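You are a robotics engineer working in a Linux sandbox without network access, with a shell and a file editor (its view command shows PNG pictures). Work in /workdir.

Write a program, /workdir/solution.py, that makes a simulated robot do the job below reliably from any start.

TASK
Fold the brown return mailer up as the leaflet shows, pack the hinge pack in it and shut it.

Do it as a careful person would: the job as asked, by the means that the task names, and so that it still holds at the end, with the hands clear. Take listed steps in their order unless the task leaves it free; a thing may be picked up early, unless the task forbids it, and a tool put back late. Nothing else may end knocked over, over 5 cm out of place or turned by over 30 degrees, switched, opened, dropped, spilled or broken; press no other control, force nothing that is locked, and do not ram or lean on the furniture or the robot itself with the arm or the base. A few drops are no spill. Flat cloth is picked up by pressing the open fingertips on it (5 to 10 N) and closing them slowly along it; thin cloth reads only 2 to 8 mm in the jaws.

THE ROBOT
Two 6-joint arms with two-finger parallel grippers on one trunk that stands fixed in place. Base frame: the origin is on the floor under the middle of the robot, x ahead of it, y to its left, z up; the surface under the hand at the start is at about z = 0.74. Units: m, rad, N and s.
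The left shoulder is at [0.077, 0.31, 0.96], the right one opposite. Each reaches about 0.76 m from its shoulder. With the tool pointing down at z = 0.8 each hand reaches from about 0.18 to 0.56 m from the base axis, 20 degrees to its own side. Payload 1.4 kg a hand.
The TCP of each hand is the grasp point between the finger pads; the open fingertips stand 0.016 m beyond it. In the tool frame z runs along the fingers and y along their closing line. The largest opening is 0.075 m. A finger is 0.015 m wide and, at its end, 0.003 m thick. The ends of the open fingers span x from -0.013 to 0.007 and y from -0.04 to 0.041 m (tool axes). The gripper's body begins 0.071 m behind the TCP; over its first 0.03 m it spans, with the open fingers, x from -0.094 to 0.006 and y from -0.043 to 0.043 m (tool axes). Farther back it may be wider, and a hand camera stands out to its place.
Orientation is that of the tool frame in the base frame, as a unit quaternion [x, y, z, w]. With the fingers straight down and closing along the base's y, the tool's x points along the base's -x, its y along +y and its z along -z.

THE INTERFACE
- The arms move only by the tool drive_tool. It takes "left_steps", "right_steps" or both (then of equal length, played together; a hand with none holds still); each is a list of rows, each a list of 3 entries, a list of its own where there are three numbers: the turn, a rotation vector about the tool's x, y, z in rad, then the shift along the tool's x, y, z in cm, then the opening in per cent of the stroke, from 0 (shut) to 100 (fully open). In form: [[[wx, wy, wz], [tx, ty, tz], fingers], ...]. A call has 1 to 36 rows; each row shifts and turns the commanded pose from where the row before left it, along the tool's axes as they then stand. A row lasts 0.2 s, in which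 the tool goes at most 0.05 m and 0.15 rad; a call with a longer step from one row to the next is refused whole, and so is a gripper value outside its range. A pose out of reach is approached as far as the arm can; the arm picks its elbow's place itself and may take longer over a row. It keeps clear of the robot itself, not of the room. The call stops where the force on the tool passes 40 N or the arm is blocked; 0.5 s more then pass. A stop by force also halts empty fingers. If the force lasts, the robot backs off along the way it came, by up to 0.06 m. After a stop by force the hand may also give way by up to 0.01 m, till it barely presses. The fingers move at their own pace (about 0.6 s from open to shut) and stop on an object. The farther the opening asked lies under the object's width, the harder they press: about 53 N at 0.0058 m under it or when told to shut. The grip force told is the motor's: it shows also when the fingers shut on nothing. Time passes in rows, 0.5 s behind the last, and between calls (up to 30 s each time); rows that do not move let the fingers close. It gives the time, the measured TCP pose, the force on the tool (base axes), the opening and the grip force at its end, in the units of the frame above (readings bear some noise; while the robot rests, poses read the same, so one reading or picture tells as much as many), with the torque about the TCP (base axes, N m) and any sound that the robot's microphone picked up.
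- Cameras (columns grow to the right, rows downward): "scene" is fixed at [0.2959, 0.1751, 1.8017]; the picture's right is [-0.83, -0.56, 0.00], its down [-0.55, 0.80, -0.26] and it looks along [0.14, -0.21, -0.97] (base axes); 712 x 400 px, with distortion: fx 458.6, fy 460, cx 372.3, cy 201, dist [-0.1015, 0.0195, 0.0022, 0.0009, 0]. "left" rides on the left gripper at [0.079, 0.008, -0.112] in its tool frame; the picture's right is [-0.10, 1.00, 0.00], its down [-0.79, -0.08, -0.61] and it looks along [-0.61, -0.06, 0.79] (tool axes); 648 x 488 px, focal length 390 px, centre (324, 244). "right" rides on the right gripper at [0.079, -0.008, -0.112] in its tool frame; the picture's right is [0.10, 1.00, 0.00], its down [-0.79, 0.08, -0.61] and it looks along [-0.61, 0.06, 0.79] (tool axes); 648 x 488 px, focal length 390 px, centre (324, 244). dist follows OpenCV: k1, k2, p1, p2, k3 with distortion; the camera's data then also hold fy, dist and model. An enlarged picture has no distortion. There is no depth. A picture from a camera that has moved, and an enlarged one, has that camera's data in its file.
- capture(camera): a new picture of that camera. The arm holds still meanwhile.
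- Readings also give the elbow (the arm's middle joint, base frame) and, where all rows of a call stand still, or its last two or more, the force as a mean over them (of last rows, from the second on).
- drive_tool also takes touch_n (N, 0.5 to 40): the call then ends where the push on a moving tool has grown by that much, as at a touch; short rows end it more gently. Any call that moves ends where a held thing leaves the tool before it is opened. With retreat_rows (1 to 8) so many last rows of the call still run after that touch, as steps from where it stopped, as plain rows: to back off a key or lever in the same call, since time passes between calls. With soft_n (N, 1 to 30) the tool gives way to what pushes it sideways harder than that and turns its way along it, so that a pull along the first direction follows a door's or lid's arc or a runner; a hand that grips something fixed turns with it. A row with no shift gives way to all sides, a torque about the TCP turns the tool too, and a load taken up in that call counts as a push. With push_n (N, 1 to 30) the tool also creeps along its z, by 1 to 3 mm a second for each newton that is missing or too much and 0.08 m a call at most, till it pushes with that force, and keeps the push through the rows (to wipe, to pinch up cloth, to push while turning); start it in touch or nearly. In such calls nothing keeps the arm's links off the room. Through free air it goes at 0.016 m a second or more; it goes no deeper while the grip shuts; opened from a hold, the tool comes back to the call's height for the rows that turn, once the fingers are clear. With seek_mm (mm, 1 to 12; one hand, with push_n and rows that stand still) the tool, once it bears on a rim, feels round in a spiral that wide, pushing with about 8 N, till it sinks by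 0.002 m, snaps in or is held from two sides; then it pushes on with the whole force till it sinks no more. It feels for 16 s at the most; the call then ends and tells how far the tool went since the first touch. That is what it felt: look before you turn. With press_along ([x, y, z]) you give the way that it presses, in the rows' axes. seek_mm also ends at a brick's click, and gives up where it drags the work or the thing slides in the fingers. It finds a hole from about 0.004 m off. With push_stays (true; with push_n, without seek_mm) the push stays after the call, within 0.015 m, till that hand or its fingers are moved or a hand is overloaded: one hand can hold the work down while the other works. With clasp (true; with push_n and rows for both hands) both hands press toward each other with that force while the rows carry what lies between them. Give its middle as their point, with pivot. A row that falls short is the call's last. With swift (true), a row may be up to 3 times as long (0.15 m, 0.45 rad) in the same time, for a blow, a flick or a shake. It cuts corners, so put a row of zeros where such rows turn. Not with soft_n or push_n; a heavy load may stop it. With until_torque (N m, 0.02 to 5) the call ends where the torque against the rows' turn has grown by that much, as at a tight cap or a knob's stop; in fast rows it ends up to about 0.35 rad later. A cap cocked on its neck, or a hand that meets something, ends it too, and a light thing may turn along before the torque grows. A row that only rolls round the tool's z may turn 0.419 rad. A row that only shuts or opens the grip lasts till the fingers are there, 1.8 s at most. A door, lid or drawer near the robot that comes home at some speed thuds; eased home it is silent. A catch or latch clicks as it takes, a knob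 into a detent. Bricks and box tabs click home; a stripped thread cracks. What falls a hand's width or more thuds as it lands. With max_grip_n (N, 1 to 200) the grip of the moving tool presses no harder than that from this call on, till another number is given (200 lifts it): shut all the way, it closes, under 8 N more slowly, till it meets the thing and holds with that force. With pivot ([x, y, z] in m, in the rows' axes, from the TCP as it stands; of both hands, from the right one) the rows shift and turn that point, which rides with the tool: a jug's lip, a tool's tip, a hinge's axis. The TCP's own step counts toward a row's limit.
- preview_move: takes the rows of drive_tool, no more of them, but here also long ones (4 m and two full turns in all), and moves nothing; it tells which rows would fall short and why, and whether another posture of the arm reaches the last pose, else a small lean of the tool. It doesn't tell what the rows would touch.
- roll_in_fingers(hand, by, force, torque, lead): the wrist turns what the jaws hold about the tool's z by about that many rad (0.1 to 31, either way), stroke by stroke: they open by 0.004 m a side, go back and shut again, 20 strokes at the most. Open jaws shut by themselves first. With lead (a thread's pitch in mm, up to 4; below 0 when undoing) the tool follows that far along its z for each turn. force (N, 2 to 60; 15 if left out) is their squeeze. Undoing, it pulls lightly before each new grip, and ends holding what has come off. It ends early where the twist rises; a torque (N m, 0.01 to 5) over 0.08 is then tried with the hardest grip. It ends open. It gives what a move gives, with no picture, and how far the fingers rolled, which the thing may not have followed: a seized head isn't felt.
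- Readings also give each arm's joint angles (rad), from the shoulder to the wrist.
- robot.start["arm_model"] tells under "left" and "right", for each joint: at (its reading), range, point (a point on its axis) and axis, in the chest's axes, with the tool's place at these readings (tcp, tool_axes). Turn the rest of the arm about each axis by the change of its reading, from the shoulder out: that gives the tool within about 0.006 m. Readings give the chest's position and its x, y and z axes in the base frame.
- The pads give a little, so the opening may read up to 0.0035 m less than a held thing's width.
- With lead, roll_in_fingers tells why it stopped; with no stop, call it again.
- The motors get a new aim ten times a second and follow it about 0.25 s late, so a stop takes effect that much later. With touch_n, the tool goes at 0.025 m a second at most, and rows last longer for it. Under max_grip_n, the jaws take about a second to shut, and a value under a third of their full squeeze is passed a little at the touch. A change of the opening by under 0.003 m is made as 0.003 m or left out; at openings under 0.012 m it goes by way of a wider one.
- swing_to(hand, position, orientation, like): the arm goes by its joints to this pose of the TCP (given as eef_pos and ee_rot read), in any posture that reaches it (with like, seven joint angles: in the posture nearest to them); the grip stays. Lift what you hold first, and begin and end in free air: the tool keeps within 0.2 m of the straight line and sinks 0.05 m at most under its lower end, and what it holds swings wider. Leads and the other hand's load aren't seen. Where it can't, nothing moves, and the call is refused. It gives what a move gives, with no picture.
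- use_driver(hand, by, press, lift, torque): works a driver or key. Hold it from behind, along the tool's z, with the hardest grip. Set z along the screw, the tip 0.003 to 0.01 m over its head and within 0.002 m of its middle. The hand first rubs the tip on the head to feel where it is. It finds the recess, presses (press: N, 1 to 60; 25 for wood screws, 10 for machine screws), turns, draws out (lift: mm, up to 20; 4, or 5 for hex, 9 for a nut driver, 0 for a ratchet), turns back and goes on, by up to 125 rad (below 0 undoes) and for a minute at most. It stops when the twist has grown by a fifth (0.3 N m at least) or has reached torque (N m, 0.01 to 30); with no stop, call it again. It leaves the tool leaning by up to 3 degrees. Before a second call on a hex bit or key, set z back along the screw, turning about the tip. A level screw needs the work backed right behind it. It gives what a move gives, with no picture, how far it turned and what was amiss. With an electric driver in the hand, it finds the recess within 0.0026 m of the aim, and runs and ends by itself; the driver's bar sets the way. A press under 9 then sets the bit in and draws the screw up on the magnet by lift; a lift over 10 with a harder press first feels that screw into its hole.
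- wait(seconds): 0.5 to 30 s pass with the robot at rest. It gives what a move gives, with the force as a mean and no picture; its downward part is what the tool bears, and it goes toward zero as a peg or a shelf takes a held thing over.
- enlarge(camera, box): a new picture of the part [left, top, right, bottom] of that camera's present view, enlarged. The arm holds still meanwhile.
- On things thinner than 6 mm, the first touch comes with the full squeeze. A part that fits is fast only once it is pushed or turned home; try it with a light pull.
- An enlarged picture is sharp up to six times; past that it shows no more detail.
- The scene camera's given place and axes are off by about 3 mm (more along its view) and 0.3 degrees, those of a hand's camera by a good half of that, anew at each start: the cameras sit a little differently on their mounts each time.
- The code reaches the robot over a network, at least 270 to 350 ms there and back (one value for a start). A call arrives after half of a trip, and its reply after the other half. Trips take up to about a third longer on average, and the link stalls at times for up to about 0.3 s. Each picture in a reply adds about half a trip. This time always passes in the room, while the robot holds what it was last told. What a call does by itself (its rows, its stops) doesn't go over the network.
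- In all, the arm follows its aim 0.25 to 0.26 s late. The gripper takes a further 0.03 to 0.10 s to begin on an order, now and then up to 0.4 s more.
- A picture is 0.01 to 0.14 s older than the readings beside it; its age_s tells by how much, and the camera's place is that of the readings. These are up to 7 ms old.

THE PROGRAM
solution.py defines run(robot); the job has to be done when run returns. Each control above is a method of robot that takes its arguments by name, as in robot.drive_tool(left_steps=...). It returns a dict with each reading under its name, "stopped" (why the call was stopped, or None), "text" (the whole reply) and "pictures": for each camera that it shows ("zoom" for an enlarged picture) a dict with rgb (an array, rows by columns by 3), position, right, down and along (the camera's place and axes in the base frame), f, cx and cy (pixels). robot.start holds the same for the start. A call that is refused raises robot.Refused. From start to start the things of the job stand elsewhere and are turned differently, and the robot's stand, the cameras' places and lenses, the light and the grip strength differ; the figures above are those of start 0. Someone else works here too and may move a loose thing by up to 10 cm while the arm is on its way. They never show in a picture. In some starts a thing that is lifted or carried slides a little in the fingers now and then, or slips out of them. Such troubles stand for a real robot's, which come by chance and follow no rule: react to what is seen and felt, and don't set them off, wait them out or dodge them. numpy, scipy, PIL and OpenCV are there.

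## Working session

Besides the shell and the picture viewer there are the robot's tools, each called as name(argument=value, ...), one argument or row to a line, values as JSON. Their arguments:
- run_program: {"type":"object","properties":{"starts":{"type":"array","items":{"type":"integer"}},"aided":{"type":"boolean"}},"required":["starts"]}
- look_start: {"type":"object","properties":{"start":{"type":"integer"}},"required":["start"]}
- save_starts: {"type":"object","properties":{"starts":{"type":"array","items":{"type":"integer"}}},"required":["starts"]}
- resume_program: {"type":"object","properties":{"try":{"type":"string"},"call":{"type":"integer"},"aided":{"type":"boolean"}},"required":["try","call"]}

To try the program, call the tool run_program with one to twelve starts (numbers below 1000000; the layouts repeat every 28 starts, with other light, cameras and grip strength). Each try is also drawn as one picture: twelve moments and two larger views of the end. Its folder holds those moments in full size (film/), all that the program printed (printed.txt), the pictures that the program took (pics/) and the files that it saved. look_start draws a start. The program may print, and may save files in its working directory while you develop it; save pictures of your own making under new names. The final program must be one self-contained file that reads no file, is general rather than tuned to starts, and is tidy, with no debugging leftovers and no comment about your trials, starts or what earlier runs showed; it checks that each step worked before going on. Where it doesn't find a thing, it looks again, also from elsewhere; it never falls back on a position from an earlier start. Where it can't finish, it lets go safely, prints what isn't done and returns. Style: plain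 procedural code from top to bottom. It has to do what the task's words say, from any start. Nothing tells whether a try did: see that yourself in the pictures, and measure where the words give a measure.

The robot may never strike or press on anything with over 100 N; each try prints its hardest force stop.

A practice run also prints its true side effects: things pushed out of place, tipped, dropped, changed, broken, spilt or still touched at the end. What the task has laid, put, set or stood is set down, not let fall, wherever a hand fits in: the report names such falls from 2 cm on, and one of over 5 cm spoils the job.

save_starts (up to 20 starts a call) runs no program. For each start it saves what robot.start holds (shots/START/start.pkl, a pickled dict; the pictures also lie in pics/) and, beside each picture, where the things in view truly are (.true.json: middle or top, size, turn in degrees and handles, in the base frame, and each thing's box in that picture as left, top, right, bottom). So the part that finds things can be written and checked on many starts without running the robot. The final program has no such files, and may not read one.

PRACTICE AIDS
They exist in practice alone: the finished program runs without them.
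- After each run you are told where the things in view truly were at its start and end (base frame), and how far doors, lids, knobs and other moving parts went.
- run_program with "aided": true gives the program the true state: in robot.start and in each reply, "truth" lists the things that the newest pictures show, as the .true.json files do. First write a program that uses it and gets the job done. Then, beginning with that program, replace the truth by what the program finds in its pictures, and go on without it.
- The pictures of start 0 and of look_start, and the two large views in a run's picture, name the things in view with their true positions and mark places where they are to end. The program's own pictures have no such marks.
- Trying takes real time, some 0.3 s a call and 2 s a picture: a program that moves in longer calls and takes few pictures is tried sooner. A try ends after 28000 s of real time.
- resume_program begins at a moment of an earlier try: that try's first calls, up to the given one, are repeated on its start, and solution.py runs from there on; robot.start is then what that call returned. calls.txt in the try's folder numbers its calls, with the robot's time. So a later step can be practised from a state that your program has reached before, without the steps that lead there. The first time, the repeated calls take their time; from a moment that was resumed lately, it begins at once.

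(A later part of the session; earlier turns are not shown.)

View /workdir/w/m.jpg

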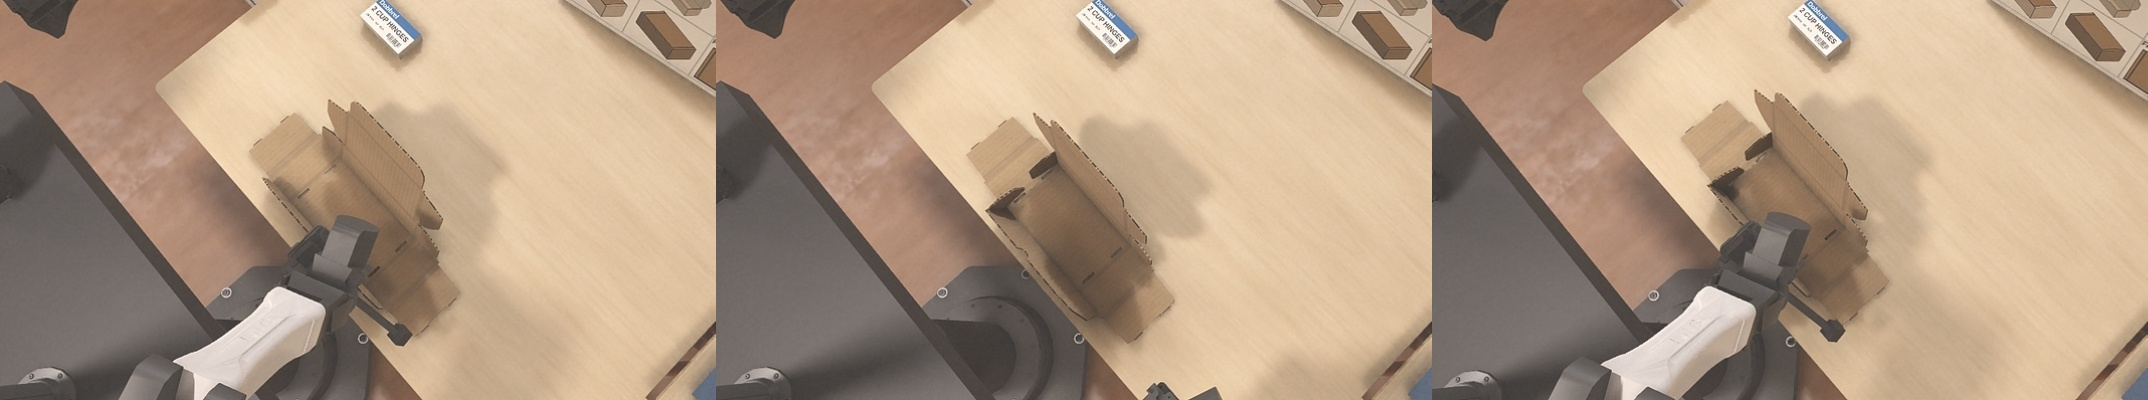

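```bash
cd /workdir; w/sol "tries=4"; cat w/T w/S
```

```text
#!/bin/bash
# T run-glob : troubles and stops
for d in /workdir/runs/$1; do echo "# $(basename $d) $(grep STEP $d/log.txt | awk '{printf "%s@%s ",$3,$NF}')"; grep -E 'TROUBLE|!!|DONE' $d/log.txt | grep -vE '!! heard: click(, click)*$' | sed -E 's/ (L|R)(BE|FE|IW|OW|WT|LW)=-?[0-9]+//g; s/; the commanded.*//; s/ \(the readings.*//; s/ P[0-9]+,[^ ]*//; s/== TROUBLE [^:]*:/T:/; s/ (move|drive|wrapped_)//g' | cut -c1-${2:-230} | head -${3:-10}; done
#!/bin/bash
# S run from to [extra sed] : terse log lines between two call numbers
awk -v a=$2 -v b=$3 '/^\[/{n=substr($1,2)+0} n>=a&&n<=b' /workdir/runs/$1/log.txt | grep -vE ' (enlarge|capture) ' | sed -E "s/ (L|R)(BE|FE|IW|OW|WT)=(7[7-9]|8[0-9]|9[0-9]|10[01])//g; s/ (B|F)=(8[89]|9[01])//g; s/<[a-z_]+ / /; s/ 741 y/ y/; s/ t0//; s/; the commanded.*//; s/ \(the readings.*//; $4" | cut -c1-200
```

run_program(
  starts=[1018,1024,1025,1026,1027,1028,1029,1030,1031,1032],
  aided=true,
)

```text
start 1018: the program ran to its end; ended at 1529 s after 661 calls; force stops 0; side effects: none; picture: runs/098_start1018/film.png
truly, at the start (base frame, m): brown return mailer middle [0.37, -0.097, 0.741], turned -123.0 degrees; hinge pack middle [0.52, 0.118, 0.753], turned -89.0 degrees; brown return mailer inside top [0.374, -0.099, 0.743], turned -123.0 degrees; brown return mailer right back ear middle [0.376, -0.235, 0.741], turned to 0.0 degrees (shut 90.0, open 0.0); brown return mailer right outer wall middle [0.306, -0.198, 0.741], turned to -0.0 degrees (shut 90.0, open 0.0); brown return mailer right wall top middle [0.289, -0.223, 0.741], turned to 0.0 degrees (shut 90.0, open 0.0); brown return mailer right inner wall middle [0.274, -0.248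, 0.741], turned to 0.0 degrees (shut 90.0, open 0.0); brown return mailer right lid wing middle [0.451, -0.269, 0.741], turned to 0.0 degrees (shut 90.0, open 0.0); brown return mailer back wall middle [0.438, -0.141, 0.741], turned to -0.0 degrees (shut 90.0, open 0.0); brown return mailer right front ear middle [0.242, -0.15, 0.741], turned to -0.0 degrees (shut 90.0, open 0.0); brown return mailer lid middle [0.505, -0.183, 0.741], turned to -0.0 degrees (shut 90.0, open 0.0); brown return mailer front wall middle [0.303, -0.054, 0.741], turned to 0.0 degrees (shut 90.0, open 0.0); brown return mailer tuck flap middle [0.568, -0.224, 0.741], turned to -0.0 degrees (shut 90.0, open 0.0); brown return mailer left back ear middle [0.498, -0.044, 0.741], turned to 0.0 degrees (shut 90.0, open 0.0); brown return mailer left lid wing middle [0.56, -0.099, 0.741], turned to 0.0 degrees (shut 90.0, open 0.0); brown return mailer left outer wall middle [0.435, 0.004, 0.741], turned to -0.0 degrees (shut 90.0, open 0.0)
truly, at the end (base frame, m): brown return mailer middle [0.43, -0.016, 0.741], turned -150.0 degrees; hinge pack middle [0.442, -0.039, 0.756], turned -150.0 degrees; brown return mailer inside top [0.432, -0.019, 0.743], turned -150.0 degrees; brown return mailer front wall middle [0.403, 0.031, 0.768], turned to 89.2 degrees (shut 90.0, open 0.0); brown return mailer tuck flap middle [0.405, 0.029, 0.767], turned to 88.2 degrees (shut 90.0, open 0.0); brown return mailer left wall top middle [0.508, 0.029, 0.795], turned to 80.8 degrees (shut 90.0, open 0.0); island right top drawer middle [0.601, 0.564, 0.65], slid to 0.0 (shut 0.0, open 0.351)
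truly, parts that move: brown return mailer right back ear turns from 90 (shut) to 0 (open) degrees: 0 at the start, -22.4 to 159.5 on the way, 89.5 at the end; brown return mailer right outer wall turns from 90 (shut) to 0 (open) degrees: -0 at the start, -0 to 90.6 on the way, 89.6 at the end; brown return mailer right wall top turns from 90 (shut) to 0 (open) degrees: 0 at the start, 0 to 99.2 on the way, 79.8 at the end; brown return mailer right inner wall turns from 90 (shut) to 0 (open) degrees: 0 at the start, 0 to 104.4 on the way, 99.3 at the end; brown return mailer right lid wing turns from 90 (shut) to 0 (open) degrees: 0 at the start, -1.2 to 142.9 on the way, 88.8 at the end; brown return mailer back wall turns from 90 (shut) to 0 (open) degrees: -0 at the start, -0 to 145.8 on the way, 91.2 at the end; brown return mailer right front ear turns from 90 (shut) to 0 (open) degrees: -0 at the start, -0 to 164.6 on the way, 89.5 at the end; brown return mailer lid turns from 90 (shut) to 0 (open) degrees: -0 at the start, -2.5 to 91.3 on the way, 91.3 at the end
DONE

start 1024: the simulator could not run this start; take another

start 1025: the program ran to its end; ended at 1285 s after 616 calls; force stops 0; side effects: none; picture: runs/098_start1025/film.png
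truly, at the start (base frame, m): brown return mailer middle [0.403, -0.254, 0.741], turned -107.0 degrees; hinge pack middle [0.555, 0.013, 0.753], turned -88.0 degrees; brown return mailer inside top [0.407, -0.255, 0.743], turned -107.0 degrees; brown return mailer right front ear middle [0.294, -0.34, 0.741], turned to -0.0 degrees (shut 90.0, open 0.0); brown return mailer right outer wall middle [0.368, -0.369, 0.741], turned to -0.0 degrees (shut 90.0, open 0.0); brown return mailer right wall top middle [0.359, -0.398, 0.741], turned to 0.0 degrees (shut 90.0, open 0.0); brown return mailer right inner wall middle [0.351, -0.426, 0.741], turned to 0.0 degrees (shut 90.0, open 0.0); brown return mailer front wall middle [0.327, -0.231, 0.741], turned to 0.0 degrees (shut 90.0, open 0.0); brown return mailer right back ear middle [0.446, -0.386, 0.741], turned to 0.0 degrees (shut 90.0, open 0.0); brown return mailer back wall middle [0.48, -0.278, 0.741], turned to -0.0 degrees (shut 90.0, open 0.0); brown return mailer right lid wing middle [0.527, -0.398, 0.741], turned to 0.0 degrees (shut 90.0, open 0.0); brown return mailer left front ear middle [0.361, -0.123, 0.741], turned to -0.0 degrees (shut 90.0, open 0.0); brown return mailer left outer wall middle [0.438, -0.14, 0.741], turned to -0.0 degrees (shut 90.0, open 0.0); brown return mailer lid middle [0.556, -0.301, 0.741], turned to -0.0 degrees (shut 90.0, open 0.0); brown return mailer left back ear middle [0.512, -0.169, 0.741], turned to 0.0 degrees (shut 90.0, open 0.0); brown return mailer left wall top middle [0.447, -0.111, 0.741], turned to 0.0 degrees (shut 90.0, open 0.0)
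truly, at the end (base frame, m): brown return mailer middle [0.425, -0.005, 0.741], turned -149.0 degrees; hinge pack middle [0.439, -0.027, 0.756], turned -149.0 degrees; brown return mailer inside top [0.427, -0.009, 0.743], turned -149.0 degrees; brown return mailer right wall top middle [0.348, -0.052, 0.795], turned to 80.5 degrees (shut 90.0, open 0.0); brown return mailer right outer wall middle [0.345, -0.053, 0.768], turned to 89.5 degrees (shut 90.0, open 0.0); brown return mailer right inner wall middle [0.351, -0.05, 0.77], turned to 98.6 degrees (shut 90.0, open 0.0); brown return mailer right lid wing middle [0.354, -0.048, 0.773], turned to 88.8 degrees (shut 90.0, open 0.0); brown return mailer front wall middle [0.397, 0.041, 0.768], turned to 89.3 degrees (shut 90.0, open 0.0); brown return mailer tuck flap middle [0.399, 0.039, 0.767], turned to 88.2 degrees (shut 90.0, open 0.0); brown return mailer back wall middle [0.453, -0.051, 0.768], turned to 91.2 degrees (shut 90.0, open 0.0); brown return mailer lid middle [0.425, -0.006, 0.792], turned to 91.3 degrees (shut 90.0, open 0.0); brown return mailer left wall top middle [0.502, 0.041, 0.795], turned to 81.4 degrees (shut 90.0, open 0.0); brown return mailer left lid wing middle [0.496, 0.037, 0.773], turned to 88.8 degrees (shut 90.0, open 0.0); brown return mailer left inner wall middle [0.499, 0.039, 0.77], turned to 97.7 degrees (shut 90.0, open 0.0); brown return mailer left outer wall middle [0.505, 0.043, 0.768], turned to 89.5 degrees (shut 90.0, open 0.0)
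truly, parts that move: brown return mailer right front ear turns from 90 (shut) to 0 (open) degrees: -0 at the start, -0 to 168.9 on the way, 89.5 at the end; brown return mailer right outer wall turns from 90 (shut) to 0 (open) degrees: -0 at the start, -0 to 90.5 on the way, 89.5 at the end; brown return mailer right wall top turns from 90 (shut) to 0 (open) degrees: 0 at the start, 0 to 99.4 on the way, 80.5 at the end; brown return mailer right inner wall turns from 90 (shut) to 0 (open) degrees: 0 at the start, 0 to 108.2 on the way, 98.6 at the end; brown return mailer front wall turns from 90 (shut) to 0 (open) degrees: 0 at the start, 0 to 114.3 on the way, 89.3 at the end; brown return mailer right back ear turns from 90 (shut) to 0 (open) degrees: 0 at the start, -21.3 to 157.4 on the way, 89.5 at the end; brown return mailer back wall turns from 90 (shut) to 0 (open) degrees: -0 at the start, -0 to 145.5 on the way, 91.2 at the end; brown return mailer right lid wing turns from 90 (shut) to 0 (open) degrees: 0 at the start, -1.3 to 141.7 on the way, 88.8 at the end
DONE

start 1026: the program ran to its end; ended at 1317 s after 632 calls; force stops 0; side effects: none; picture: runs/098_start1026/film.png
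truly, at the start (base frame, m): brown return mailer middle [0.424, -0.098, 0.741], turned -37.0 degrees; hinge pack middle [0.628, 0.188, 0.753], turned -91.0 degrees; brown return mailer inside top [0.426, -0.095, 0.743], turned -37.0 degrees; brown return mailer left front ear middle [0.285, -0.093, 0.741], turned to -0.0 degrees (shut 90.0, open 0.0); brown return mailer front wall middle [0.375, -0.162, 0.741], turned to 0.0 degrees (shut 90.0, open 0.0); brown return mailer left outer wall middle [0.328, -0.026, 0.741], turned to 0.0 degrees (shut 90.0, open 0.0); brown return mailer left wall top middle [0.304, -0.008, 0.741], turned to -0.0 degrees (shut 90.0, open 0.0); brown return mailer left inner wall middle [0.281, 0.01, 0.741], turned to -0.0 degrees (shut 90.0, open 0.0); brown return mailer left back ear middle [0.381, 0.033, 0.741], turned to 0.0 degrees (shut 90.0, open 0.0); brown return mailer right front ear middle [0.466, -0.23, 0.741], turned to -0.0 degrees (shut 90.0, open 0.0); brown return mailer back wall middle [0.472, -0.034, 0.741], turned to -0.0 degrees (shut 90.0, open 0.0); brown return mailer right outer wall middle [0.519, -0.171, 0.741], turned to 0.0 degrees (shut 90.0, open 0.0); brown return mailer right wall top middle [0.543, -0.189, 0.741], turned to 0.0 degrees (shut 90.0, open 0.0); brown return mailer right back ear middle [0.562, -0.103, 0.741], turned to 0.0 degrees (shut 90.0, open 0.0); brown return mailer left lid wing middle [0.44, 0.091, 0.741], turned to 0.0 degrees (shut 90.0, open 0.0); brown return mailer lid middle [0.52, 0.029, 0.741], turned to -0.0 degrees (shut 90.0, open 0.0)
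truly, at the end (base frame, m): brown return mailer middle [0.431, 0.005, 0.741], turned -149.0 degrees; hinge pack middle [0.44, -0.02, 0.756], turned -149.0 degrees; brown return mailer inside top [0.433, 0.001, 0.743], turned -149.0 degrees; brown return mailer right wall top middle [0.353, -0.041, 0.795], turned to 80.6 degrees (shut 90.0, open 0.0); brown return mailer right outer wall middle [0.35, -0.043, 0.768], turned to 89.5 degrees (shut 90.0, open 0.0); brown return mailer right inner wall middle [0.356, -0.039, 0.77], turned to 98.5 degrees (shut 90.0, open 0.0); brown return mailer right lid wing middle [0.36, -0.037, 0.773], turned to 88.8 degrees (shut 90.0, open 0.0); brown return mailer front wall middle [0.403, 0.052, 0.768], turned to 89.1 degrees (shut 90.0, open 0.0); brown return mailer tuck flap middle [0.405, 0.049, 0.767], turned to 88.3 degrees (shut 90.0, open 0.0); brown return mailer back wall middle [0.458, -0.041, 0.768], turned to 91.3 degrees (shut 90.0, open 0.0); brown return mailer left wall top middle [0.508, 0.051, 0.795], turned to 82.2 degrees (shut 90.0, open 0.0); brown return mailer left lid wing middle [0.502, 0.047, 0.773], turned to 88.8 degrees (shut 90.0, open 0.0); brown return mailer lid middle [0.431, 0.005, 0.792], turned to 91.2 degrees (shut 90.0, open 0.0); brown return mailer left inner wall middle [0.505, 0.049, 0.769], turned to 96.9 degrees (shut 90.0, open 0.0); brown return mailer left outer wall middle [0.511, 0.052, 0.768], turned to 89.5 degrees (shut 90.0, open 0.0)
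truly, parts that move: brown return mailer left front ear turns from 90 (shut) to 0 (open) degrees: -0 at the start, -0 to 168.4 on the way, 89.5 at the end; brown return mailer front wall turns from 90 (shut) to 0 (open) degrees: 0 at the start, 0 to 113.6 on the way, 89.1 at the end; brown return mailer left outer wall turns from 90 (shut) to 0 (open) degrees: 0 at the start, 0 to 90.6 on the way, 89.5 at the end; brown return mailer left wall top turns from 90 (shut) to 0 (open) degrees: -0 at the start, -0 to 98.4 on the way, 82.2 at the end; brown return mailer left inner wall turns from 90 (shut) to 0 (open) degrees: -0 at the start, -0 to 107.5 on the way, 96.9 at the end; brown return mailer left back ear turns from 90 (shut) to 0 (open) degrees: 0 at the start, -27.9 to 146.6 on the way, 89.5 at the end; brown return mailer right front ear turns from 90 (shut) to 0 (open) degrees: -0 at the start, -0 to 169.4 on the way, 89.5 at the end; brown return mailer back wall turns from 90 (shut) to 0 (open) degrees: -0 at the start, -0.1 to 148.2 on the way, 91.3 at the end
DONE

start 1027: the program ran to its end; ended at 1211 s after 572 calls; force stops 0; side effects: none; picture: runs/098_start1027/film.png
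truly, at the start (base frame, m): brown return mailer middle [0.447, -0.061, 0.741], turned -97.0 degrees; hinge pack middle [0.587, 0.161, 0.753], turned -89.0 degrees; brown return mailer inside top [0.451, -0.062, 0.743], turned -97.0 degrees; brown return mailer right front ear middle [0.356, -0.165, 0.741], turned to -0.0 degrees (shut 90.0, open 0.0); brown return mailer right outer wall middle [0.434, -0.18, 0.741], turned to 0.0 degrees (shut 90.0, open 0.0); brown return mailer right wall top middle [0.43, -0.21, 0.741], turned to 0.0 degrees (shut 90.0, open 0.0); brown return mailer right inner wall middle [0.427, -0.239, 0.741], turned to 0.0 degrees (shut 90.0, open 0.0); brown return mailer front wall middle [0.368, -0.052, 0.741], turned to -0.0 degrees (shut 90.0, open 0.0); brown return mailer right back ear middle [0.513, -0.183, 0.741], turned to 0.0 degrees (shut 90.0, open 0.0); brown return mailer back wall middle [0.528, -0.07, 0.741], turned to -0.0 degrees (shut 90.0, open 0.0); brown return mailer right lid wing middle [0.595, -0.18, 0.741], turned to 0.0 degrees (shut 90.0, open 0.0); brown return mailer left front ear middle [0.382, 0.061, 0.741], turned to -0.0 degrees (shut 90.0, open 0.0); brown return mailer left outer wall middle [0.461, 0.058, 0.741], turned to -0.0 degrees (shut 90.0, open 0.0); brown return mailer lid middle [0.606, -0.079, 0.741], turned to -0.0 degrees (shut 90.0, open 0.0); brown return mailer left back ear middle [0.539, 0.042, 0.741], turned to 0.0 degrees (shut 90.0, open 0.0); brown return mailer left wall top middle [0.465, 0.088, 0.741], turned to 0.0 degrees (shut 90.0, open 0.0)
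truly, at the end (base frame, m): brown return mailer middle [0.436, -0.006, 0.741], turned -150.0 degrees; hinge pack middle [0.448, -0.029, 0.756], turned -150.0 degrees; brown return mailer inside top [0.438, -0.01, 0.743], turned -150.0 degrees; brown return mailer right wall top middle [0.358, -0.052, 0.795], turned to 78.9 degrees (shut 90.0, open 0.0); brown return mailer right outer wall middle [0.355, -0.053, 0.768], turned to 89.6 degrees (shut 90.0, open 0.0); brown return mailer right inner wall middle [0.361, -0.05, 0.77], turned to 100.2 degrees (shut 90.0, open 0.0); brown return mailer right lid wing middle [0.365, -0.048, 0.773], turned to 88.8 degrees (shut 90.0, open 0.0); brown return mailer front wall middle [0.409, 0.041, 0.768], turned to 89.1 degrees (shut 90.0, open 0.0); brown return mailer tuck flap middle [0.41, 0.038, 0.767], turned to 88.3 degrees (shut 90.0, open 0.0); brown return mailer back wall middle [0.463, -0.053, 0.768], turned to 91.3 degrees (shut 90.0, open 0.0); seat cover middle [0.612, -0.669, 0.798], its own corners [[0.482, -0.786, 0.799], [0.73, -0.791, 0.799], [0.737, -0.559, 0.799], [0.489, -0.554, 0.799]], 100% lying open; stool seat board middle [0.61, -0.67, 0.789], turned 0.0 degrees; brown return mailer lid middle [0.436, -0.007, 0.792], turned to 91.2 degrees (shut 90.0, open 0.0); brown return mailer left wall top middle [0.514, 0.039, 0.795], turned to 81.0 degrees (shut 90.0, open 0.0); brown return mailer left lid wing middle [0.507, 0.035, 0.773], turned to 88.8 degrees (shut 90.0, open 0.0); brown return mailer left inner wall middle [0.511, 0.037, 0.77], turned to 98.1 degrees (shut 90.0, open 0.0)
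truly, parts that move: brown return mailer right front ear turns from 90 (shut) to 0 (open) degrees: -0 at the start, -0 to 162.1 on the way, 89.5 at the end; brown return mailer right outer wall turns from 90 (shut) to 0 (open) degrees: 0 at the start, 0 to 90.5 on the way, 89.6 at the end; brown return mailer right wall top turns from 90 (shut) to 0 (open) degrees: 0 at the start, 0 to 99.3 on the way, 78.9 at the end; brown return mailer right inner wall turns from 90 (shut) to 0 (open) degrees: 0 at the start, 0 to 105.9 on the way, 100.2 at the end; brown return mailer front wall turns from 90 (shut) to 0 (open) degrees: -0 at the start, -0.1 to 114.5 on the way, 89.1 at the end; brown return mailer right back ear turns from 90 (shut) to 0 (open) degrees: 0 at the start, -15.1 to 164.8 on the way, 89.5 at the end; brown return mailer back wall turns from 90 (shut) to 0 (open) degrees: -0 at the start, -0 to 143.3 on the way, 91.3 at the end; brown return mailer right lid wing turns from 90 (shut) to 0 (open) degrees: 0 at the start, -1.5 to 142.7 on the way, 88.8 at the end
DONE

start 1028: the program ran to its end; ended at 1259 s after 605 calls; force stops 4, the hardest at 40 N; side effects: none; picture: runs/098_start1028/film.png
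truly, at the start (base frame, m): brown return mailer middle [0.475, -0.012, 0.741], turned -76.0 degrees; hinge pack middle [0.638, 0.252, 0.753], turned -93.0 degrees; brown return mailer inside top [0.479, -0.011, 0.743], turned -76.0 degrees; brown return mailer left inner wall middle [0.432, 0.162, 0.741], turned to 0.0 degrees (shut 90.0, open 0.0); brown return mailer left wall top middle [0.439, 0.134, 0.741], turned to 0.0 degrees (shut 90.0, open 0.0); brown return mailer left front ear middle [0.371, 0.079, 0.741], turned to -0.0 degrees (shut 90.0, open 0.0); brown return mailer left outer wall middle [0.446, 0.105, 0.741], turned to -0.0 degrees (shut 90.0, open 0.0); brown return mailer left back ear middle [0.525, 0.118, 0.741], turned to 0.0 degrees (shut 90.0, open 0.0); brown return mailer front wall middle [0.397, -0.031, 0.741], turned to 0.0 degrees (shut 90.0, open 0.0); brown return mailer left lid wing middle [0.606, 0.126, 0.741], turned to 0.0 degrees (shut 90.0, open 0.0); brown return mailer back wall middle [0.553, 0.008, 0.741], turned to -0.0 degrees (shut 90.0, open 0.0); brown return mailer right front ear middle [0.426, -0.141, 0.741], turned to -0.0 degrees (shut 90.0, open 0.0); brown return mailer lid middle [0.63, 0.027, 0.741], turned to -0.0 degrees (shut 90.0, open 0.0); brown return mailer right inner wall middle [0.518, -0.185, 0.741], turned to 0.0 degrees (shut 90.0, open 0.0); brown return mailer right wall top middle [0.511, -0.157, 0.741], turned to 0.0 degrees (shut 90.0, open 0.0)
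truly, at the end (base frame, m): brown return mailer middle [0.421, -0.002, 0.741], turned -150.0 degrees; hinge pack middle [0.437, -0.022, 0.756], turned -150.0 degrees; brown return mailer inside top [0.423, -0.006, 0.743], turned -150.0 degrees; brown return mailer right wall top middle [0.343, -0.048, 0.795], turned to 80.9 degrees (shut 90.0, open 0.0); brown return mailer right outer wall middle [0.34, -0.049, 0.768], turned to 89.5 degrees (shut 90.0, open 0.0); brown return mailer right inner wall middle [0.346, -0.046, 0.77], turned to 98.3 degrees (shut 90.0, open 0.0); brown return mailer right lid wing middle [0.35, -0.044, 0.773], turned to 88.8 degrees (shut 90.0, open 0.0); brown return mailer front wall middle [0.394, 0.045, 0.768], turned to 89.2 degrees (shut 90.0, open 0.0); brown return mailer tuck flap middle [0.395, 0.042, 0.767], turned to 88.3 degrees (shut 90.0, open 0.0); brown return mailer back wall middle [0.448, -0.048, 0.768], turned to 91.3 degrees (shut 90.0, open 0.0); brown return mailer left wall top middle [0.499, 0.043, 0.795], turned to 80.9 degrees (shut 90.0, open 0.0); brown return mailer left lid wing middle [0.492, 0.039, 0.773], turned to 88.8 degrees (shut 90.0, open 0.0); brown return mailer left inner wall middle [0.496, 0.041, 0.77], turned to 98.3 degrees (shut 90.0, open 0.0); brown return mailer left outer wall middle [0.502, 0.045, 0.768], turned to 89.5 degrees (shut 90.0, open 0.0); brown return mailer lid middle [0.421, -0.003, 0.792], turned to 91.2 degrees (shut 90.0, open 0.0)
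truly, parts that move: brown return mailer left inner wall turns from 90 (shut) to 0 (open) degrees: 0 at the start, 0 to 107.3 on the way, 98.3 at the end; brown return mailer left wall top turns from 90 (shut) to 0 (open) degrees: 0 at the start, 0 to 94.9 on the way, 80.9 at the end; brown return mailer left front ear turns from 90 (shut) to 0 (open) degrees: -0 at the start, -0 to 170.6 on the way, 89.5 at the end; brown return mailer left outer wall turns from 90 (shut) to 0 (open) degrees: -0 at the start, -0 to 90.6 on the way, 89.5 at the end; brown return mailer left back ear turns from 90 (shut) to 0 (open) degrees: 0 at the start, -19.7 to 148 on the way, 89.5 at the end; brown return mailer front wall turns from 90 (shut) to 0 (open) degrees: 0 at the start, 0 to 114.4 on the way, 89.2 at the end; brown return mailer left lid wing turns from 90 (shut) to 0 (open) degrees: 0 at the start, 0 to 144.7 on the way, 88.8 at the end; brown return mailer back wall turns from 90 (shut) to 0 (open) degrees: -0 at the start, -0 to 144.8 on the way, 91.3 at the end
DONE

start 1029: the program ran to its end; ended at 1216 s after 589 calls; force stops 0; side effects: none; picture: runs/098_start1029/film.png
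truly, at the start (base frame, m): brown return mailer middle [0.377, -0.15, 0.741], turned -116.0 degrees; hinge pack middle [0.577, 0.069, 0.753], turned -89.0 degrees; brown return mailer inside top [0.38, -0.152, 0.743], turned -116.0 degrees; brown return mailer right outer wall middle [0.325, -0.259, 0.741], turned to -0.0 degrees (shut 90.0, open 0.0); brown return mailer right wall top middle [0.312, -0.286, 0.741], turned to 0.0 degrees (shut 90.0, open 0.0); brown return mailer right front ear middle [0.256, -0.219, 0.741], turned to -0.0 degrees (shut 90.0, open 0.0); brown return mailer right inner wall middle [0.299, -0.312, 0.741], turned to 0.0 degrees (shut 90.0, open 0.0); brown return mailer right back ear middle [0.399, -0.287, 0.741], turned to 0.0 degrees (shut 90.0, open 0.0); brown return mailer front wall middle [0.304, -0.116, 0.741], turned to 0.0 degrees (shut 90.0, open 0.0); brown return mailer back wall middle [0.449, -0.185, 0.741], turned to -0.0 degrees (shut 90.0, open 0.0); brown return mailer right lid wing middle [0.478, -0.311, 0.741], turned to 0.0 degrees (shut 90.0, open 0.0); brown return mailer lid middle [0.52, -0.219, 0.741], turned to -0.0 degrees (shut 90.0, open 0.0); brown return mailer left outer wall middle [0.428, -0.042, 0.741], turned to -0.0 degrees (shut 90.0, open 0.0); brown return mailer left front ear middle [0.354, -0.014, 0.741], turned to -0.0 degrees (shut 90.0, open 0.0); brown return mailer left back ear middle [0.497, -0.082, 0.741], turned to 0.0 degrees (shut 90.0, open 0.0); brown return mailer left wall top middle [0.441, -0.015, 0.741], turned to 0.0 degrees (shut 90.0, open 0.0)
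truly, at the end (base frame, m): brown return mailer middle [0.44, 0.0, 0.741], turned -149.0 degrees; hinge pack middle [0.448, -0.025, 0.756], turned -149.0 degrees; brown return mailer inside top [0.442, -0.003, 0.743], turned -149.0 degrees; brown return mailer right wall top middle [0.363, -0.047, 0.795], turned to 78.7 degrees (shut 90.0, open 0.0); brown return mailer right outer wall middle [0.36, -0.049, 0.768], turned to 89.6 degrees (shut 90.0, open 0.0); brown return mailer right inner wall middle [0.366, -0.045, 0.77], turned to 100.4 degrees (shut 90.0, open 0.0); brown return mailer right lid wing middle [0.369, -0.043, 0.773], turned to 88.8 degrees (shut 90.0, open 0.0); brown return mailer front wall middle [0.411, 0.046, 0.768], turned to 89.2 degrees (shut 90.0, open 0.0); brown return mailer tuck flap middle [0.413, 0.044, 0.767], turned to 88.2 degrees (shut 90.0, open 0.0); brown return mailer back wall middle [0.467, -0.046, 0.768], turned to 91.2 degrees (shut 90.0, open 0.0); brown return mailer left wall top middle [0.517, 0.047, 0.795], turned to 79.7 degrees (shut 90.0, open 0.0); brown return mailer lid middle [0.44, 0.0, 0.792], turned to 91.3 degrees (shut 90.0, open 0.0)
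truly, parts that move: brown return mailer right outer wall turns from 90 (shut) to 0 (open) degrees: -0 at the start, -0 to 90.6 on the way, 89.6 at the end; brown return mailer right wall top turns from 90 (shut) to 0 (open) degrees: 0 at the start, 0 to 99.3 on the way, 78.7 at the end; brown return mailer right front ear turns from 90 (shut) to 0 (open) degrees: -0 at the start, -0 to 165.1 on the way, 89.5 at the end; brown return mailer right inner wall turns from 90 (shut) to 0 (open) degrees: 0 at the start, 0 to 105.2 on the way, 100.4 at the end; brown return mailer right back ear turns from 90 (shut) to 0 (open) degrees: 0 at the start, -14.7 to 159.9 on the way, 89.5 at the end; brown return mailer front wall turns from 90 (shut) to 0 (open) degrees: 0 at the start, 0 to 114.7 on the way, 89.2 at the end; brown return mailer back wall turns from 90 (shut) to 0 (open) degrees: -0 at the start, -0 to 143.1 on the way, 91.2 at the end; brown return mailer right lid wing turns from 90 (shut) to 0 (open) degrees: 0 at the start, -1.5 to 142.5 on the way, 88.8 at the end
TROUBLE 5 the hinge pack isn't in the jaws
DONE

start 1030: the program ran to its end; ended at 1188 s after 579 calls; force stops 1, the hardest at 40 N; side effects: none; picture: runs/098_start1030/film.png
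truly, at the start (base frame, m): brown return mailer middle [0.415, -0.092, 0.741], turned -93.0 degrees; hinge pack middle [0.617, 0.188, 0.753], turned -88.0 degrees; brown return mailer inside top [0.419, -0.092, 0.743], turned -93.0 degrees; brown return mailer right front ear middle [0.33, -0.201, 0.741], turned to -0.0 degrees (shut 90.0, open 0.0); brown return mailer right outer wall middle [0.409, -0.212, 0.741], turned to -0.0 degrees (shut 90.0, open 0.0); brown return mailer front wall middle [0.335, -0.088, 0.741], turned to 0.0 degrees (shut 90.0, open 0.0); brown return mailer right wall top middle [0.407, -0.242, 0.741], turned to 0.0 degrees (shut 90.0, open 0.0); brown return mailer right inner wall middle [0.406, -0.271, 0.741], turned to 0.0 degrees (shut 90.0, open 0.0); brown return mailer right back ear middle [0.488, -0.21, 0.741], turned to 0.0 degrees (shut 90.0, open 0.0); brown return mailer back wall middle [0.495, -0.096, 0.741], turned to -0.0 degrees (shut 90.0, open 0.0); brown return mailer left front ear middle [0.341, 0.025, 0.741], turned to -0.0 degrees (shut 90.0, open 0.0); brown return mailer left outer wall middle [0.421, 0.028, 0.741], turned to -0.0 degrees (shut 90.0, open 0.0); brown return mailer right lid wing middle [0.57, -0.201, 0.741], turned to 0.0 degrees (shut 90.0, open 0.0); brown return mailer lid middle [0.574, -0.1, 0.741], turned to -0.0 degrees (shut 90.0, open 0.0); brown return mailer left back ear middle [0.5, 0.017, 0.741], turned to 0.0 degrees (shut 90.0, open 0.0); brown return mailer left wall top middle [0.422, 0.057, 0.741], turned to 0.0 degrees (shut 90.0, open 0.0)
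truly, at the end (base frame, m): brown return mailer middle [0.417, -0.006, 0.741], turned -151.0 degrees; hinge pack middle [0.426, -0.03, 0.756], turned -151.0 degrees; brown return mailer inside top [0.419, -0.009, 0.743], turned -151.0 degrees; brown return mailer right wall top middle [0.339, -0.05, 0.795], turned to 80.2 degrees (shut 90.0, open 0.0); brown return mailer right outer wall middle [0.336, -0.052, 0.768], turned to 89.6 degrees (shut 90.0, open 0.0); brown return mailer right inner wall middle [0.342, -0.048, 0.77], turned to 98.9 degrees (shut 90.0, open 0.0); brown return mailer right lid wing middle [0.346, -0.046, 0.773], turned to 88.8 degrees (shut 90.0, open 0.0); brown return mailer front wall middle [0.391, 0.042, 0.768], turned to 89.2 degrees (shut 90.0, open 0.0); brown return mailer tuck flap middle [0.392, 0.039, 0.767], turned to 88.3 degrees (shut 90.0, open 0.0); brown return mailer back wall middle [0.444, -0.052, 0.768], turned to 91.3 degrees (shut 90.0, open 0.0); brown return mailer left wall top middle [0.496, 0.039, 0.795], turned to 80.0 degrees (shut 90.0, open 0.0); brown return mailer lid middle [0.418, -0.006, 0.792], turned to 91.3 degrees (shut 90.0, open 0.0); brown return mailer left lid wing middle [0.489, 0.035, 0.773], turned to 88.8 degrees (shut 90.0, open 0.0); brown return mailer left inner wall middle [0.493, 0.037, 0.77], turned to 99.1 degrees (shut 90.0, open 0.0); brown return mailer left outer wall middle [0.499, 0.04, 0.768], turned to 89.6 degrees (shut 90.0, open 0.0)
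truly, parts that move: brown return mailer right front ear turns from 90 (shut) to 0 (open) degrees: -0 at the start, -0 to 169 on the way, 89.5 at the end; brown return mailer right outer wall turns from 90 (shut) to 0 (open) degrees: -0 at the start, -0.1 to 90.5 on the way, 89.6 at the end; brown return mailer front wall turns from 90 (shut) to 0 (open) degrees: 0 at the start, -0.1 to 114.2 on the way, 89.2 at the end; brown return mailer right wall top turns from 90 (shut) to 0 (open) degrees: 0 at the start, -0.1 to 99 on the way, 80.2 at the end; brown return mailer right inner wall turns from 90 (shut) to 0 (open) degrees: 0 at the start, 0 to 102.9 on the way, 98.9 at the end; brown return mailer right back ear turns from 90 (shut) to 0 (open) degrees: 0 at the start, -19.4 to 151.7 on the way, 89.5 at the end; brown return mailer back wall turns from 90 (shut) to 0 (open) degrees: -0 at the start, -0 to 144.7 on the way, 91.3 at the end; brown return mailer left front ear turns from 90 (shut) to 0 (open) degrees: -0 at the start, -0 to 166.7 on the way, 89.5 at the end
DONE

start 1031: the program ran to its end; ended at 1197 s after 569 calls; force stops 0; side effects: none; picture: runs/098_start1031/film.png
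truly, at the start (base frame, m): brown return mailer middle [0.395, -0.161, 0.741], turned -165.0 degrees; hinge pack middle [0.568, 0.124, 0.753], turned -89.0 degrees; brown return mailer inside top [0.396, -0.165, 0.743], turned -165.0 degrees; brown return mailer right outer wall middle [0.28, -0.193, 0.741], turned to -0.0 degrees (shut 90.0, open 0.0); brown return mailer right wall top middle [0.251, -0.201, 0.741], turned to 0.0 degrees (shut 90.0, open 0.0); brown return mailer right front ear middle [0.265, -0.115, 0.741], turned to -0.0 degrees (shut 90.0, open 0.0); brown return mailer right inner wall middle [0.223, -0.209, 0.741], turned to 0.0 degrees (shut 90.0, open 0.0); brown return mailer right back ear middle [0.307, -0.268, 0.741], turned to 0.0 degrees (shut 90.0, open 0.0); brown return mailer front wall middle [0.374, -0.084, 0.741], turned to 0.0 degrees (shut 90.0, open 0.0); brown return mailer back wall middle [0.417, -0.239, 0.741], turned to -0.0 degrees (shut 90.0, open 0.0); brown return mailer right lid wing middle [0.34, -0.343, 0.741], turned to 0.0 degrees (shut 90.0, open 0.0); brown return mailer lid middle [0.438, -0.315, 0.741], turned to -0.0 degrees (shut 90.0, open 0.0); brown return mailer left outer wall middle [0.511, -0.129, 0.741], turned to -0.0 degrees (shut 90.0, open 0.0); brown return mailer left front ear middle [0.484, -0.055, 0.741], turned to -0.0 degrees (shut 90.0, open 0.0); brown return mailer left back ear middle [0.526, -0.207, 0.741], turned to 0.0 degrees (shut 90.0, open 0.0); brown return mailer left wall top middle [0.54, -0.122, 0.741], turned to 0.0 degrees (shut 90.0, open 0.0)
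truly, at the end (base frame, m): brown return mailer middle [0.425, 0.003, 0.741], turned -150.0 degrees; hinge pack middle [0.44, -0.018, 0.756], turned 30.0 degrees; brown return mailer inside top [0.427, -0.001, 0.743], turned -150.0 degrees; brown return mailer right wall top middle [0.347, -0.042, 0.795], turned to 80.5 degrees (shut 90.0, open 0.0); brown return mailer right outer wall middle [0.344, -0.044, 0.768], turned to 89.5 degrees (shut 90.0, open 0.0); brown return mailer right inner wall middle [0.351, -0.041, 0.77], turned to 98.6 degrees (shut 90.0, open 0.0); brown return mailer right lid wing middle [0.354, -0.039, 0.773], turned to 88.8 degrees (shut 90.0, open 0.0); brown return mailer front wall middle [0.398, 0.05, 0.768], turned to 89.2 degrees (shut 90.0, open 0.0); brown return mailer tuck flap middle [0.4, 0.047, 0.767], turned to 88.2 degrees (shut 90.0, open 0.0); brown return mailer back wall middle [0.452, -0.043, 0.768], turned to 91.3 degrees (shut 90.0, open 0.0); brown return mailer left wall top middle [0.503, 0.048, 0.795], turned to 81.4 degrees (shut 90.0, open 0.0); brown return mailer left lid wing middle [0.497, 0.044, 0.773], turned to 88.8 degrees (shut 90.0, open 0.0); brown return mailer left inner wall middle [0.5, 0.046, 0.77], turned to 97.7 degrees (shut 90.0, open 0.0); brown return mailer lid middle [0.426, 0.002, 0.792], turned to 91.3 degrees (shut 90.0, open 0.0); brown return mailer left outer wall middle [0.506, 0.05, 0.768], turned to 89.5 degrees (shut 90.0, open 0.0)
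truly, parts that move: brown return mailer right outer wall turns from 90 (shut) to 0 (open) degrees: -0 at the start, -0 to 90.5 on the way, 89.5 at the end; brown return mailer right wall top turns from 90 (shut) to 0 (open) degrees: 0 at the start, 0 to 99.3 on the way, 80.5 at the end; brown return mailer right front ear turns from 90 (shut) to 0 (open) degrees: -0 at the start, -0 to 168.7 on the way, 89.5 at the end; brown return mailer right inner wall turns from 90 (shut) to 0 (open) degrees: 0 at the start, 0 to 110.4 on the way, 98.6 at the end; brown return mailer right back ear turns from 90 (shut) to 0 (open) degrees: 0 at the start, -18.7 to 154.2 on the way, 89.5 at the end; brown return mailer front wall turns from 90 (shut) to 0 (open) degrees: 0 at the start, 0 to 114.8 on the way, 89.2 at the end; brown return mailer back wall turns from 90 (shut) to 0 (open) degrees: -0 at the start, -0 to 144.5 on the way, 91.3 at the end; brown return mailer right lid wing turns from 90 (shut) to 0 (open) degrees: 0 at the start, -1 to 142.4 on the way, 88.8 at the end
DONE

start 1032: the program ran to its end; ended at 1127 s after 568 calls; force stops 0; side effects: none; picture: runs/098_start1032/film.png
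truly, at the start (base frame, m): brown return mailer middle [0.449, -0.07, 0.741], turned 175.0 degrees; hinge pack middle [0.574, 0.25, 0.753], turned -89.0 degrees; brown return mailer inside top [0.448, -0.074, 0.743], turned 175.0 degrees; brown return mailer right back ear middle [0.328, -0.138, 0.741], turned to 0.0 degrees (shut 90.0, open 0.0); brown return mailer right lid wing middle [0.333, -0.221, 0.741], turned to 0.0 degrees (shut 90.0, open 0.0); brown return mailer back wall middle [0.441, -0.151, 0.741], turned to -0.0 degrees (shut 90.0, open 0.0); brown return mailer lid middle [0.434, -0.229, 0.741], turned to -0.0 degrees (shut 90.0, open 0.0); brown return mailer right outer wall middle [0.329, -0.059, 0.741], turned to -0.0 degrees (shut 90.0, open 0.0); brown return mailer right wall top middle [0.3, -0.056, 0.741], turned to 0.0 degrees (shut 90.0, open 0.0); brown return mailer right inner wall middle [0.27, -0.053, 0.741], turned to 0.0 degrees (shut 90.0, open 0.0); brown return mailer tuck flap middle [0.427, -0.304, 0.741], turned to -0.0 degrees (shut 90.0, open 0.0); brown return mailer right front ear middle [0.343, 0.019, 0.741], turned to -0.0 degrees (shut 90.0, open 0.0); brown return mailer left lid wing middle [0.534, -0.24, 0.741], turned to 0.0 degrees (shut 90.0, open 0.0); brown return mailer front wall middle [0.456, 0.01, 0.741], turned to 0.0 degrees (shut 90.0, open 0.0); brown return mailer left back ear middle [0.554, -0.16, 0.741], turned to 0.0 degrees (shut 90.0, open 0.0); brown return mailer left outer wall middle [0.568, -0.082, 0.741], turned to -0.0 degrees (shut 90.0, open 0.0)
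truly, at the end (base frame, m): brown return mailer middle [0.416, 0.007, 0.741], turned -150.0 degrees; hinge pack middle [0.427, -0.016, 0.756], turned -150.0 degrees; brown return mailer inside top [0.417, 0.003, 0.743], turned -150.0 degrees; brown return mailer right wall top middle [0.337, -0.038, 0.795], turned to 80.0 degrees (shut 90.0, open 0.0); brown return mailer front wall middle [0.389, 0.054, 0.768], turned to 89.2 degrees (shut 90.0, open 0.0); brown return mailer tuck flap middle [0.39, 0.051, 0.767], turned to 88.3 degrees (shut 90.0, open 0.0); brown return mailer right outer wall middle [0.334, -0.04, 0.768], turned to 89.6 degrees (shut 90.0, open 0.0); brown return mailer right inner wall middle [0.34, -0.036, 0.77], turned to 99.1 degrees (shut 90.0, open 0.0); brown return mailer right lid wing middle [0.344, -0.034, 0.773], turned to 88.8 degrees (shut 90.0, open 0.0); seat cover middle [0.612, -0.619, 0.798], its own corners [[0.482, -0.736, 0.799], [0.73, -0.741, 0.799], [0.737, -0.509, 0.799], [0.489, -0.504, 0.799]], 100% lying open; stool seat board middle [0.61, -0.62, 0.789], turned 0.0 degrees; brown return mailer back wall middle [0.442, -0.04, 0.768], turned to 91.3 degrees (shut 90.0, open 0.0); brown return mailer left wall top middle [0.494, 0.051, 0.795], turned to 81.9 degrees (shut 90.0, open 0.0); brown return mailer left lid wing middle [0.487, 0.047, 0.773], turned to 88.8 degrees (shut 90.0, open 0.0); brown return mailer lid middle [0.416, 0.006, 0.792], turned to 91.2 degrees (shut 90.0, open 0.0); brown return mailer left inner wall middle [0.491, 0.049, 0.769], turned to 97.2 degrees (shut 90.0, open 0.0)
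truly, parts that move: brown return mailer right back ear turns from 90 (shut) to 0 (open) degrees: 0 at the start, -24.5 to 154.7 on the way, 89.5 at the end; brown return mailer right lid wing turns from 90 (shut) to 0 (open) degrees: 0 at the start, -0.9 to 141.7 on the way, 88.8 at the end; brown return mailer back wall turns from 90 (shut) to 0 (open) degrees: -0 at the start, -0 to 146.6 on the way, 91.3 at the end; brown return mailer lid turns from 90 (shut) to 0 (open) degrees: -0 at the start, -1.8 to 91.2 on the way, 91.2 at the end; brown return mailer right outer wall turns from 90 (shut) to 0 (open) degrees: -0 at the start, -0 to 90.6 on the way, 89.6 at the end; brown return mailer right wall top turns from 90 (shut) to 0 (open) degrees: 0 at the start, -0.5 to 99.3 on the way, 80 at the end; brown return mailer right inner wall turns from 90 (shut) to 0 (open) degrees: 0 at the start, -0.3 to 104.7 on the way, 99.1 at the end; brown return mailer tuck flap turns from 90 (shut) to 0 (open) degrees: -0 at the start, -3.3 to 118.2 on the way, 88.3 at the end
DONE
```

```bash
cd /workdir; w/T "098*" 250 8 | grep -v DONE; n=$(grep -n 'TROUBLE' runs/098_start1029/log.txt | head -1 | cut -d: -f1); sed -n "$((n-12)),$((n+12))p" runs/098_start1029/log.txt | sed -E 's/ (L|R)(BE|FE|IW|OW|WT|LW)=-?[0-9]+//g' | cut -c1-200
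```

```text
# 098_start1018 0@0 1@48 2@166 3@266 4@360 5@448 6@497 7@537 8@576 9@603 
# 098_start1024 0@0 1@40 2@134 3@200 4@294 5@388 6@447 
[375] trace<roll_side l(-96 -9 14) f(1 1 -12) c1 g9 r(78 -7 15) f(-1 1 -4) c2 g24 B=88 F=90 |409 2 742 y-90 t0 !! stopped in row 1 (right hand): the held thing left the tool
# 098_start1025 0@0 1@40 2@126 3@218 4@316 5@406 6@455 7@495 8@534 9@559 
# 098_start1026 0@0 1@40 2@126 3@242 4@336 5@425 6@470 7@508 8@548 9@573 
[84] slide_blank<make_ready r(-67 244 2) f(25 -4 -3) c3 g0  |382 -156 742 y-179 t0 !! row 4 (right hand): the force on the tool changed by as much as was asked
# 098_start1027 0@0 1@41 2@128 3@195 4@291 5@373 6@404 7@443 8@481 9@513 
# 098_start1028 0@0 1@39 2@148 3@213 4@307 5@391 6@444 7@484 8@523 9@546 
[55] slide_blank<make_ready l(-155 83 5) f(5 386 -28) c2 g10  |417 17 742 y-113 t0 !! n row 6 (left hand): the force on the tool passed its limit at 40 N
[63] slide_blank<make_ready l(-143 90 4) f(12 392 -29) c5 g0  |414 10 742 y-114 t0 !! n row 7 (left hand): the force on the tool passed its limit at 40 N
[71] slide_blank<make_ready l(-147 86 5) f(4 360 -16) c2 g0  |412 6 742 y-115 t0 !! n row 6 (left hand): the force on the tool passed its limit at 40 N
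[79] slide_blank<make_ready l(-146 87 5) f(3 364 -15) c3 g0  |409 1 742 y-115 t0 !! n row 6 (left hand): the force on the tool passed its limit at 40 N
[378] trace<roll_side l(-98 -7 16) f(-1 -1 -12) c1 g9 r(77 -7 15) f(-2 4 -3) c1 g24 F=89 |424 -8 742 y-92 t0 !! stopped in row 1 (right hand): the held thing left the tool
# 098_start1029 0@0 1@40 2@126 3@194 4@287 5@375 6@426 7@465 8@507 9@530 
[84] slide_blank<make_ready r(-112 194 6) f(39 -10 -4) c5 g0  |396 -169 742 y179 t0 !! row 3 (right hand): the force on the tool changed by as much as was asked
[389] take_pack<stow_pack l(-187 215 45) f(2 7 1) c12 g16 B=89 F=89 |422 6 741 y-89 t0 !! stopped in row 3 (left hand): the held thing left the tool
T: the hinge pack isn't in the jaws @ stow_pack take_pack check_pack
# 098_start1030 0@0 1@40 2@107 3@198 4@292 5@371 6@415 7@455 8@494 9@521 
[47] slide_blank<make_ready r(154 -105 -1) f(-2 -14 -1) c2 g0  |370 -49 742 y-127 t0 !! row 16 (right hand): the force on the tool passed its limit at 40 N
# 098_start1031 0@0 1@39 2@109 3@178 4@274 5@364 6@407 7@445 8@487 9@513 
# 098_start1032 0@0 1@40 2@100 3@191 4@290 5@372 6@405 7@445 8@483 9@506 
[48] slide_blank<make_ready l(2 2 3) f(-60 71 -1) c4 g0  |416 -189 742 y175 t0 !!  row 2 (left hand): the force on the tool changed by as much as was asked
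[360] trace<roll_side l(-97 -6 16) f(-0 -0 -12) c1 g8 r(79 -6 15) f(-0 0 -3) c1 g24 F=89 |401 -7 742 y-91 t0 !! stopped in row 1 (right hand): the held thing left the tool
[379] park<slant_view l(-400 -123 179) f(-1 1 1) c5 g75 F=89 |422 6 741 y-89 t0 P648,196,753,y0,t0
[381] discover<find_pack enlarge scene
[382] find_pack<stow_pack enlarge scene
  PACK at 647 190 y180 err 3.5 -0.7 y-0.2 sh0.79
[383] look<bring_to enlarge scene
  SEEN at 418 1 y-89 err 1.3 -0.4 y-0.1 sh0.97 n127 lid=0 // F=89 
[384] take_pack<stow_pack l(-189 194 73) f(3 9 0) c9 g70 B=89 F=89 |422 6 741 y-89 t0 P648,196,753,y0,t0
[385] take_pack<stow_pack capture left
[386] come_to<take_pack l(-186 217 35) f(3 13 -0) c2 g70 B=89 F=89 |422 6 741 y-89 t0 P648,196,753,y0,t0
[387] trace<settle l(-186 219 32) f(3 13 0) c5 g70 B=89 F=89 |422 6 741 y-89 t0 P648,196,753,y0,t0
[388] take_pack<stow_pack l(-185 232 11) f(-0 2 -1) c1 g52 B=89 F=89 |422 6 741 y-89 t0 P648,193,753,y0,t0
[389] take_pack<stow_pack l(-187 215 45) f(2 7 1) c12 g16 B=89 F=89 |422 6 741 y-89 t0 P633,196,753,y0,t0 !! stopped in row 3 (left hand): the held thing left the tool; the commanded pose is now the m
== TROUBLE pack the hinge pack : the hinge pack isn't in the jaws @ stow_pack take_pack check_pack
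[390] let_go<clear_hands l(-188 214 43) f(1 5 1) c1 g40 B=89 F=89 |422 6 741 y-89 t0 P633,196,753,y0,t0
[391] withdraw<let_go l(-189 187 92) f(-1 -8 0) c5 g40 B=89 F=89 |422 6 741 y-89 t0 P633,196,753,y0,t0
[392] park<let_go l(-402 -122 178) f(1 -3 0) c2 g40 F=89 |422 6 741 y-89 t0 P633,196,753,y0,t0
[394] look<bring_to enlarge scene
  SEEN at 418 1 y-89 err 1.4 -0.5 y-0.1 sh0.98 n131 lid=0 // F=89 
[395] slant_view<pack_is_in l(-0 -60 191) f(4 4 2) c9 g75 F=89 |422 6 741 y-89 t0 P633,196,753,y0,t0
[396] slant_view<pack_is_in capture left
[397] park<slant_view l(-401 -124 180) f(-0 0 0) c3 g75 F=89 |422 6 741 y-89 t0 P633,196,753,y0,t0
[399] discover<find_pack enlarge scene
[400] find_pack<stow_pack enlarge scene
  PACK at 631 191 y179 err 2.7 -0.0 y-0.4 sh0.78
[401] look<bring_to enlarge scene
```

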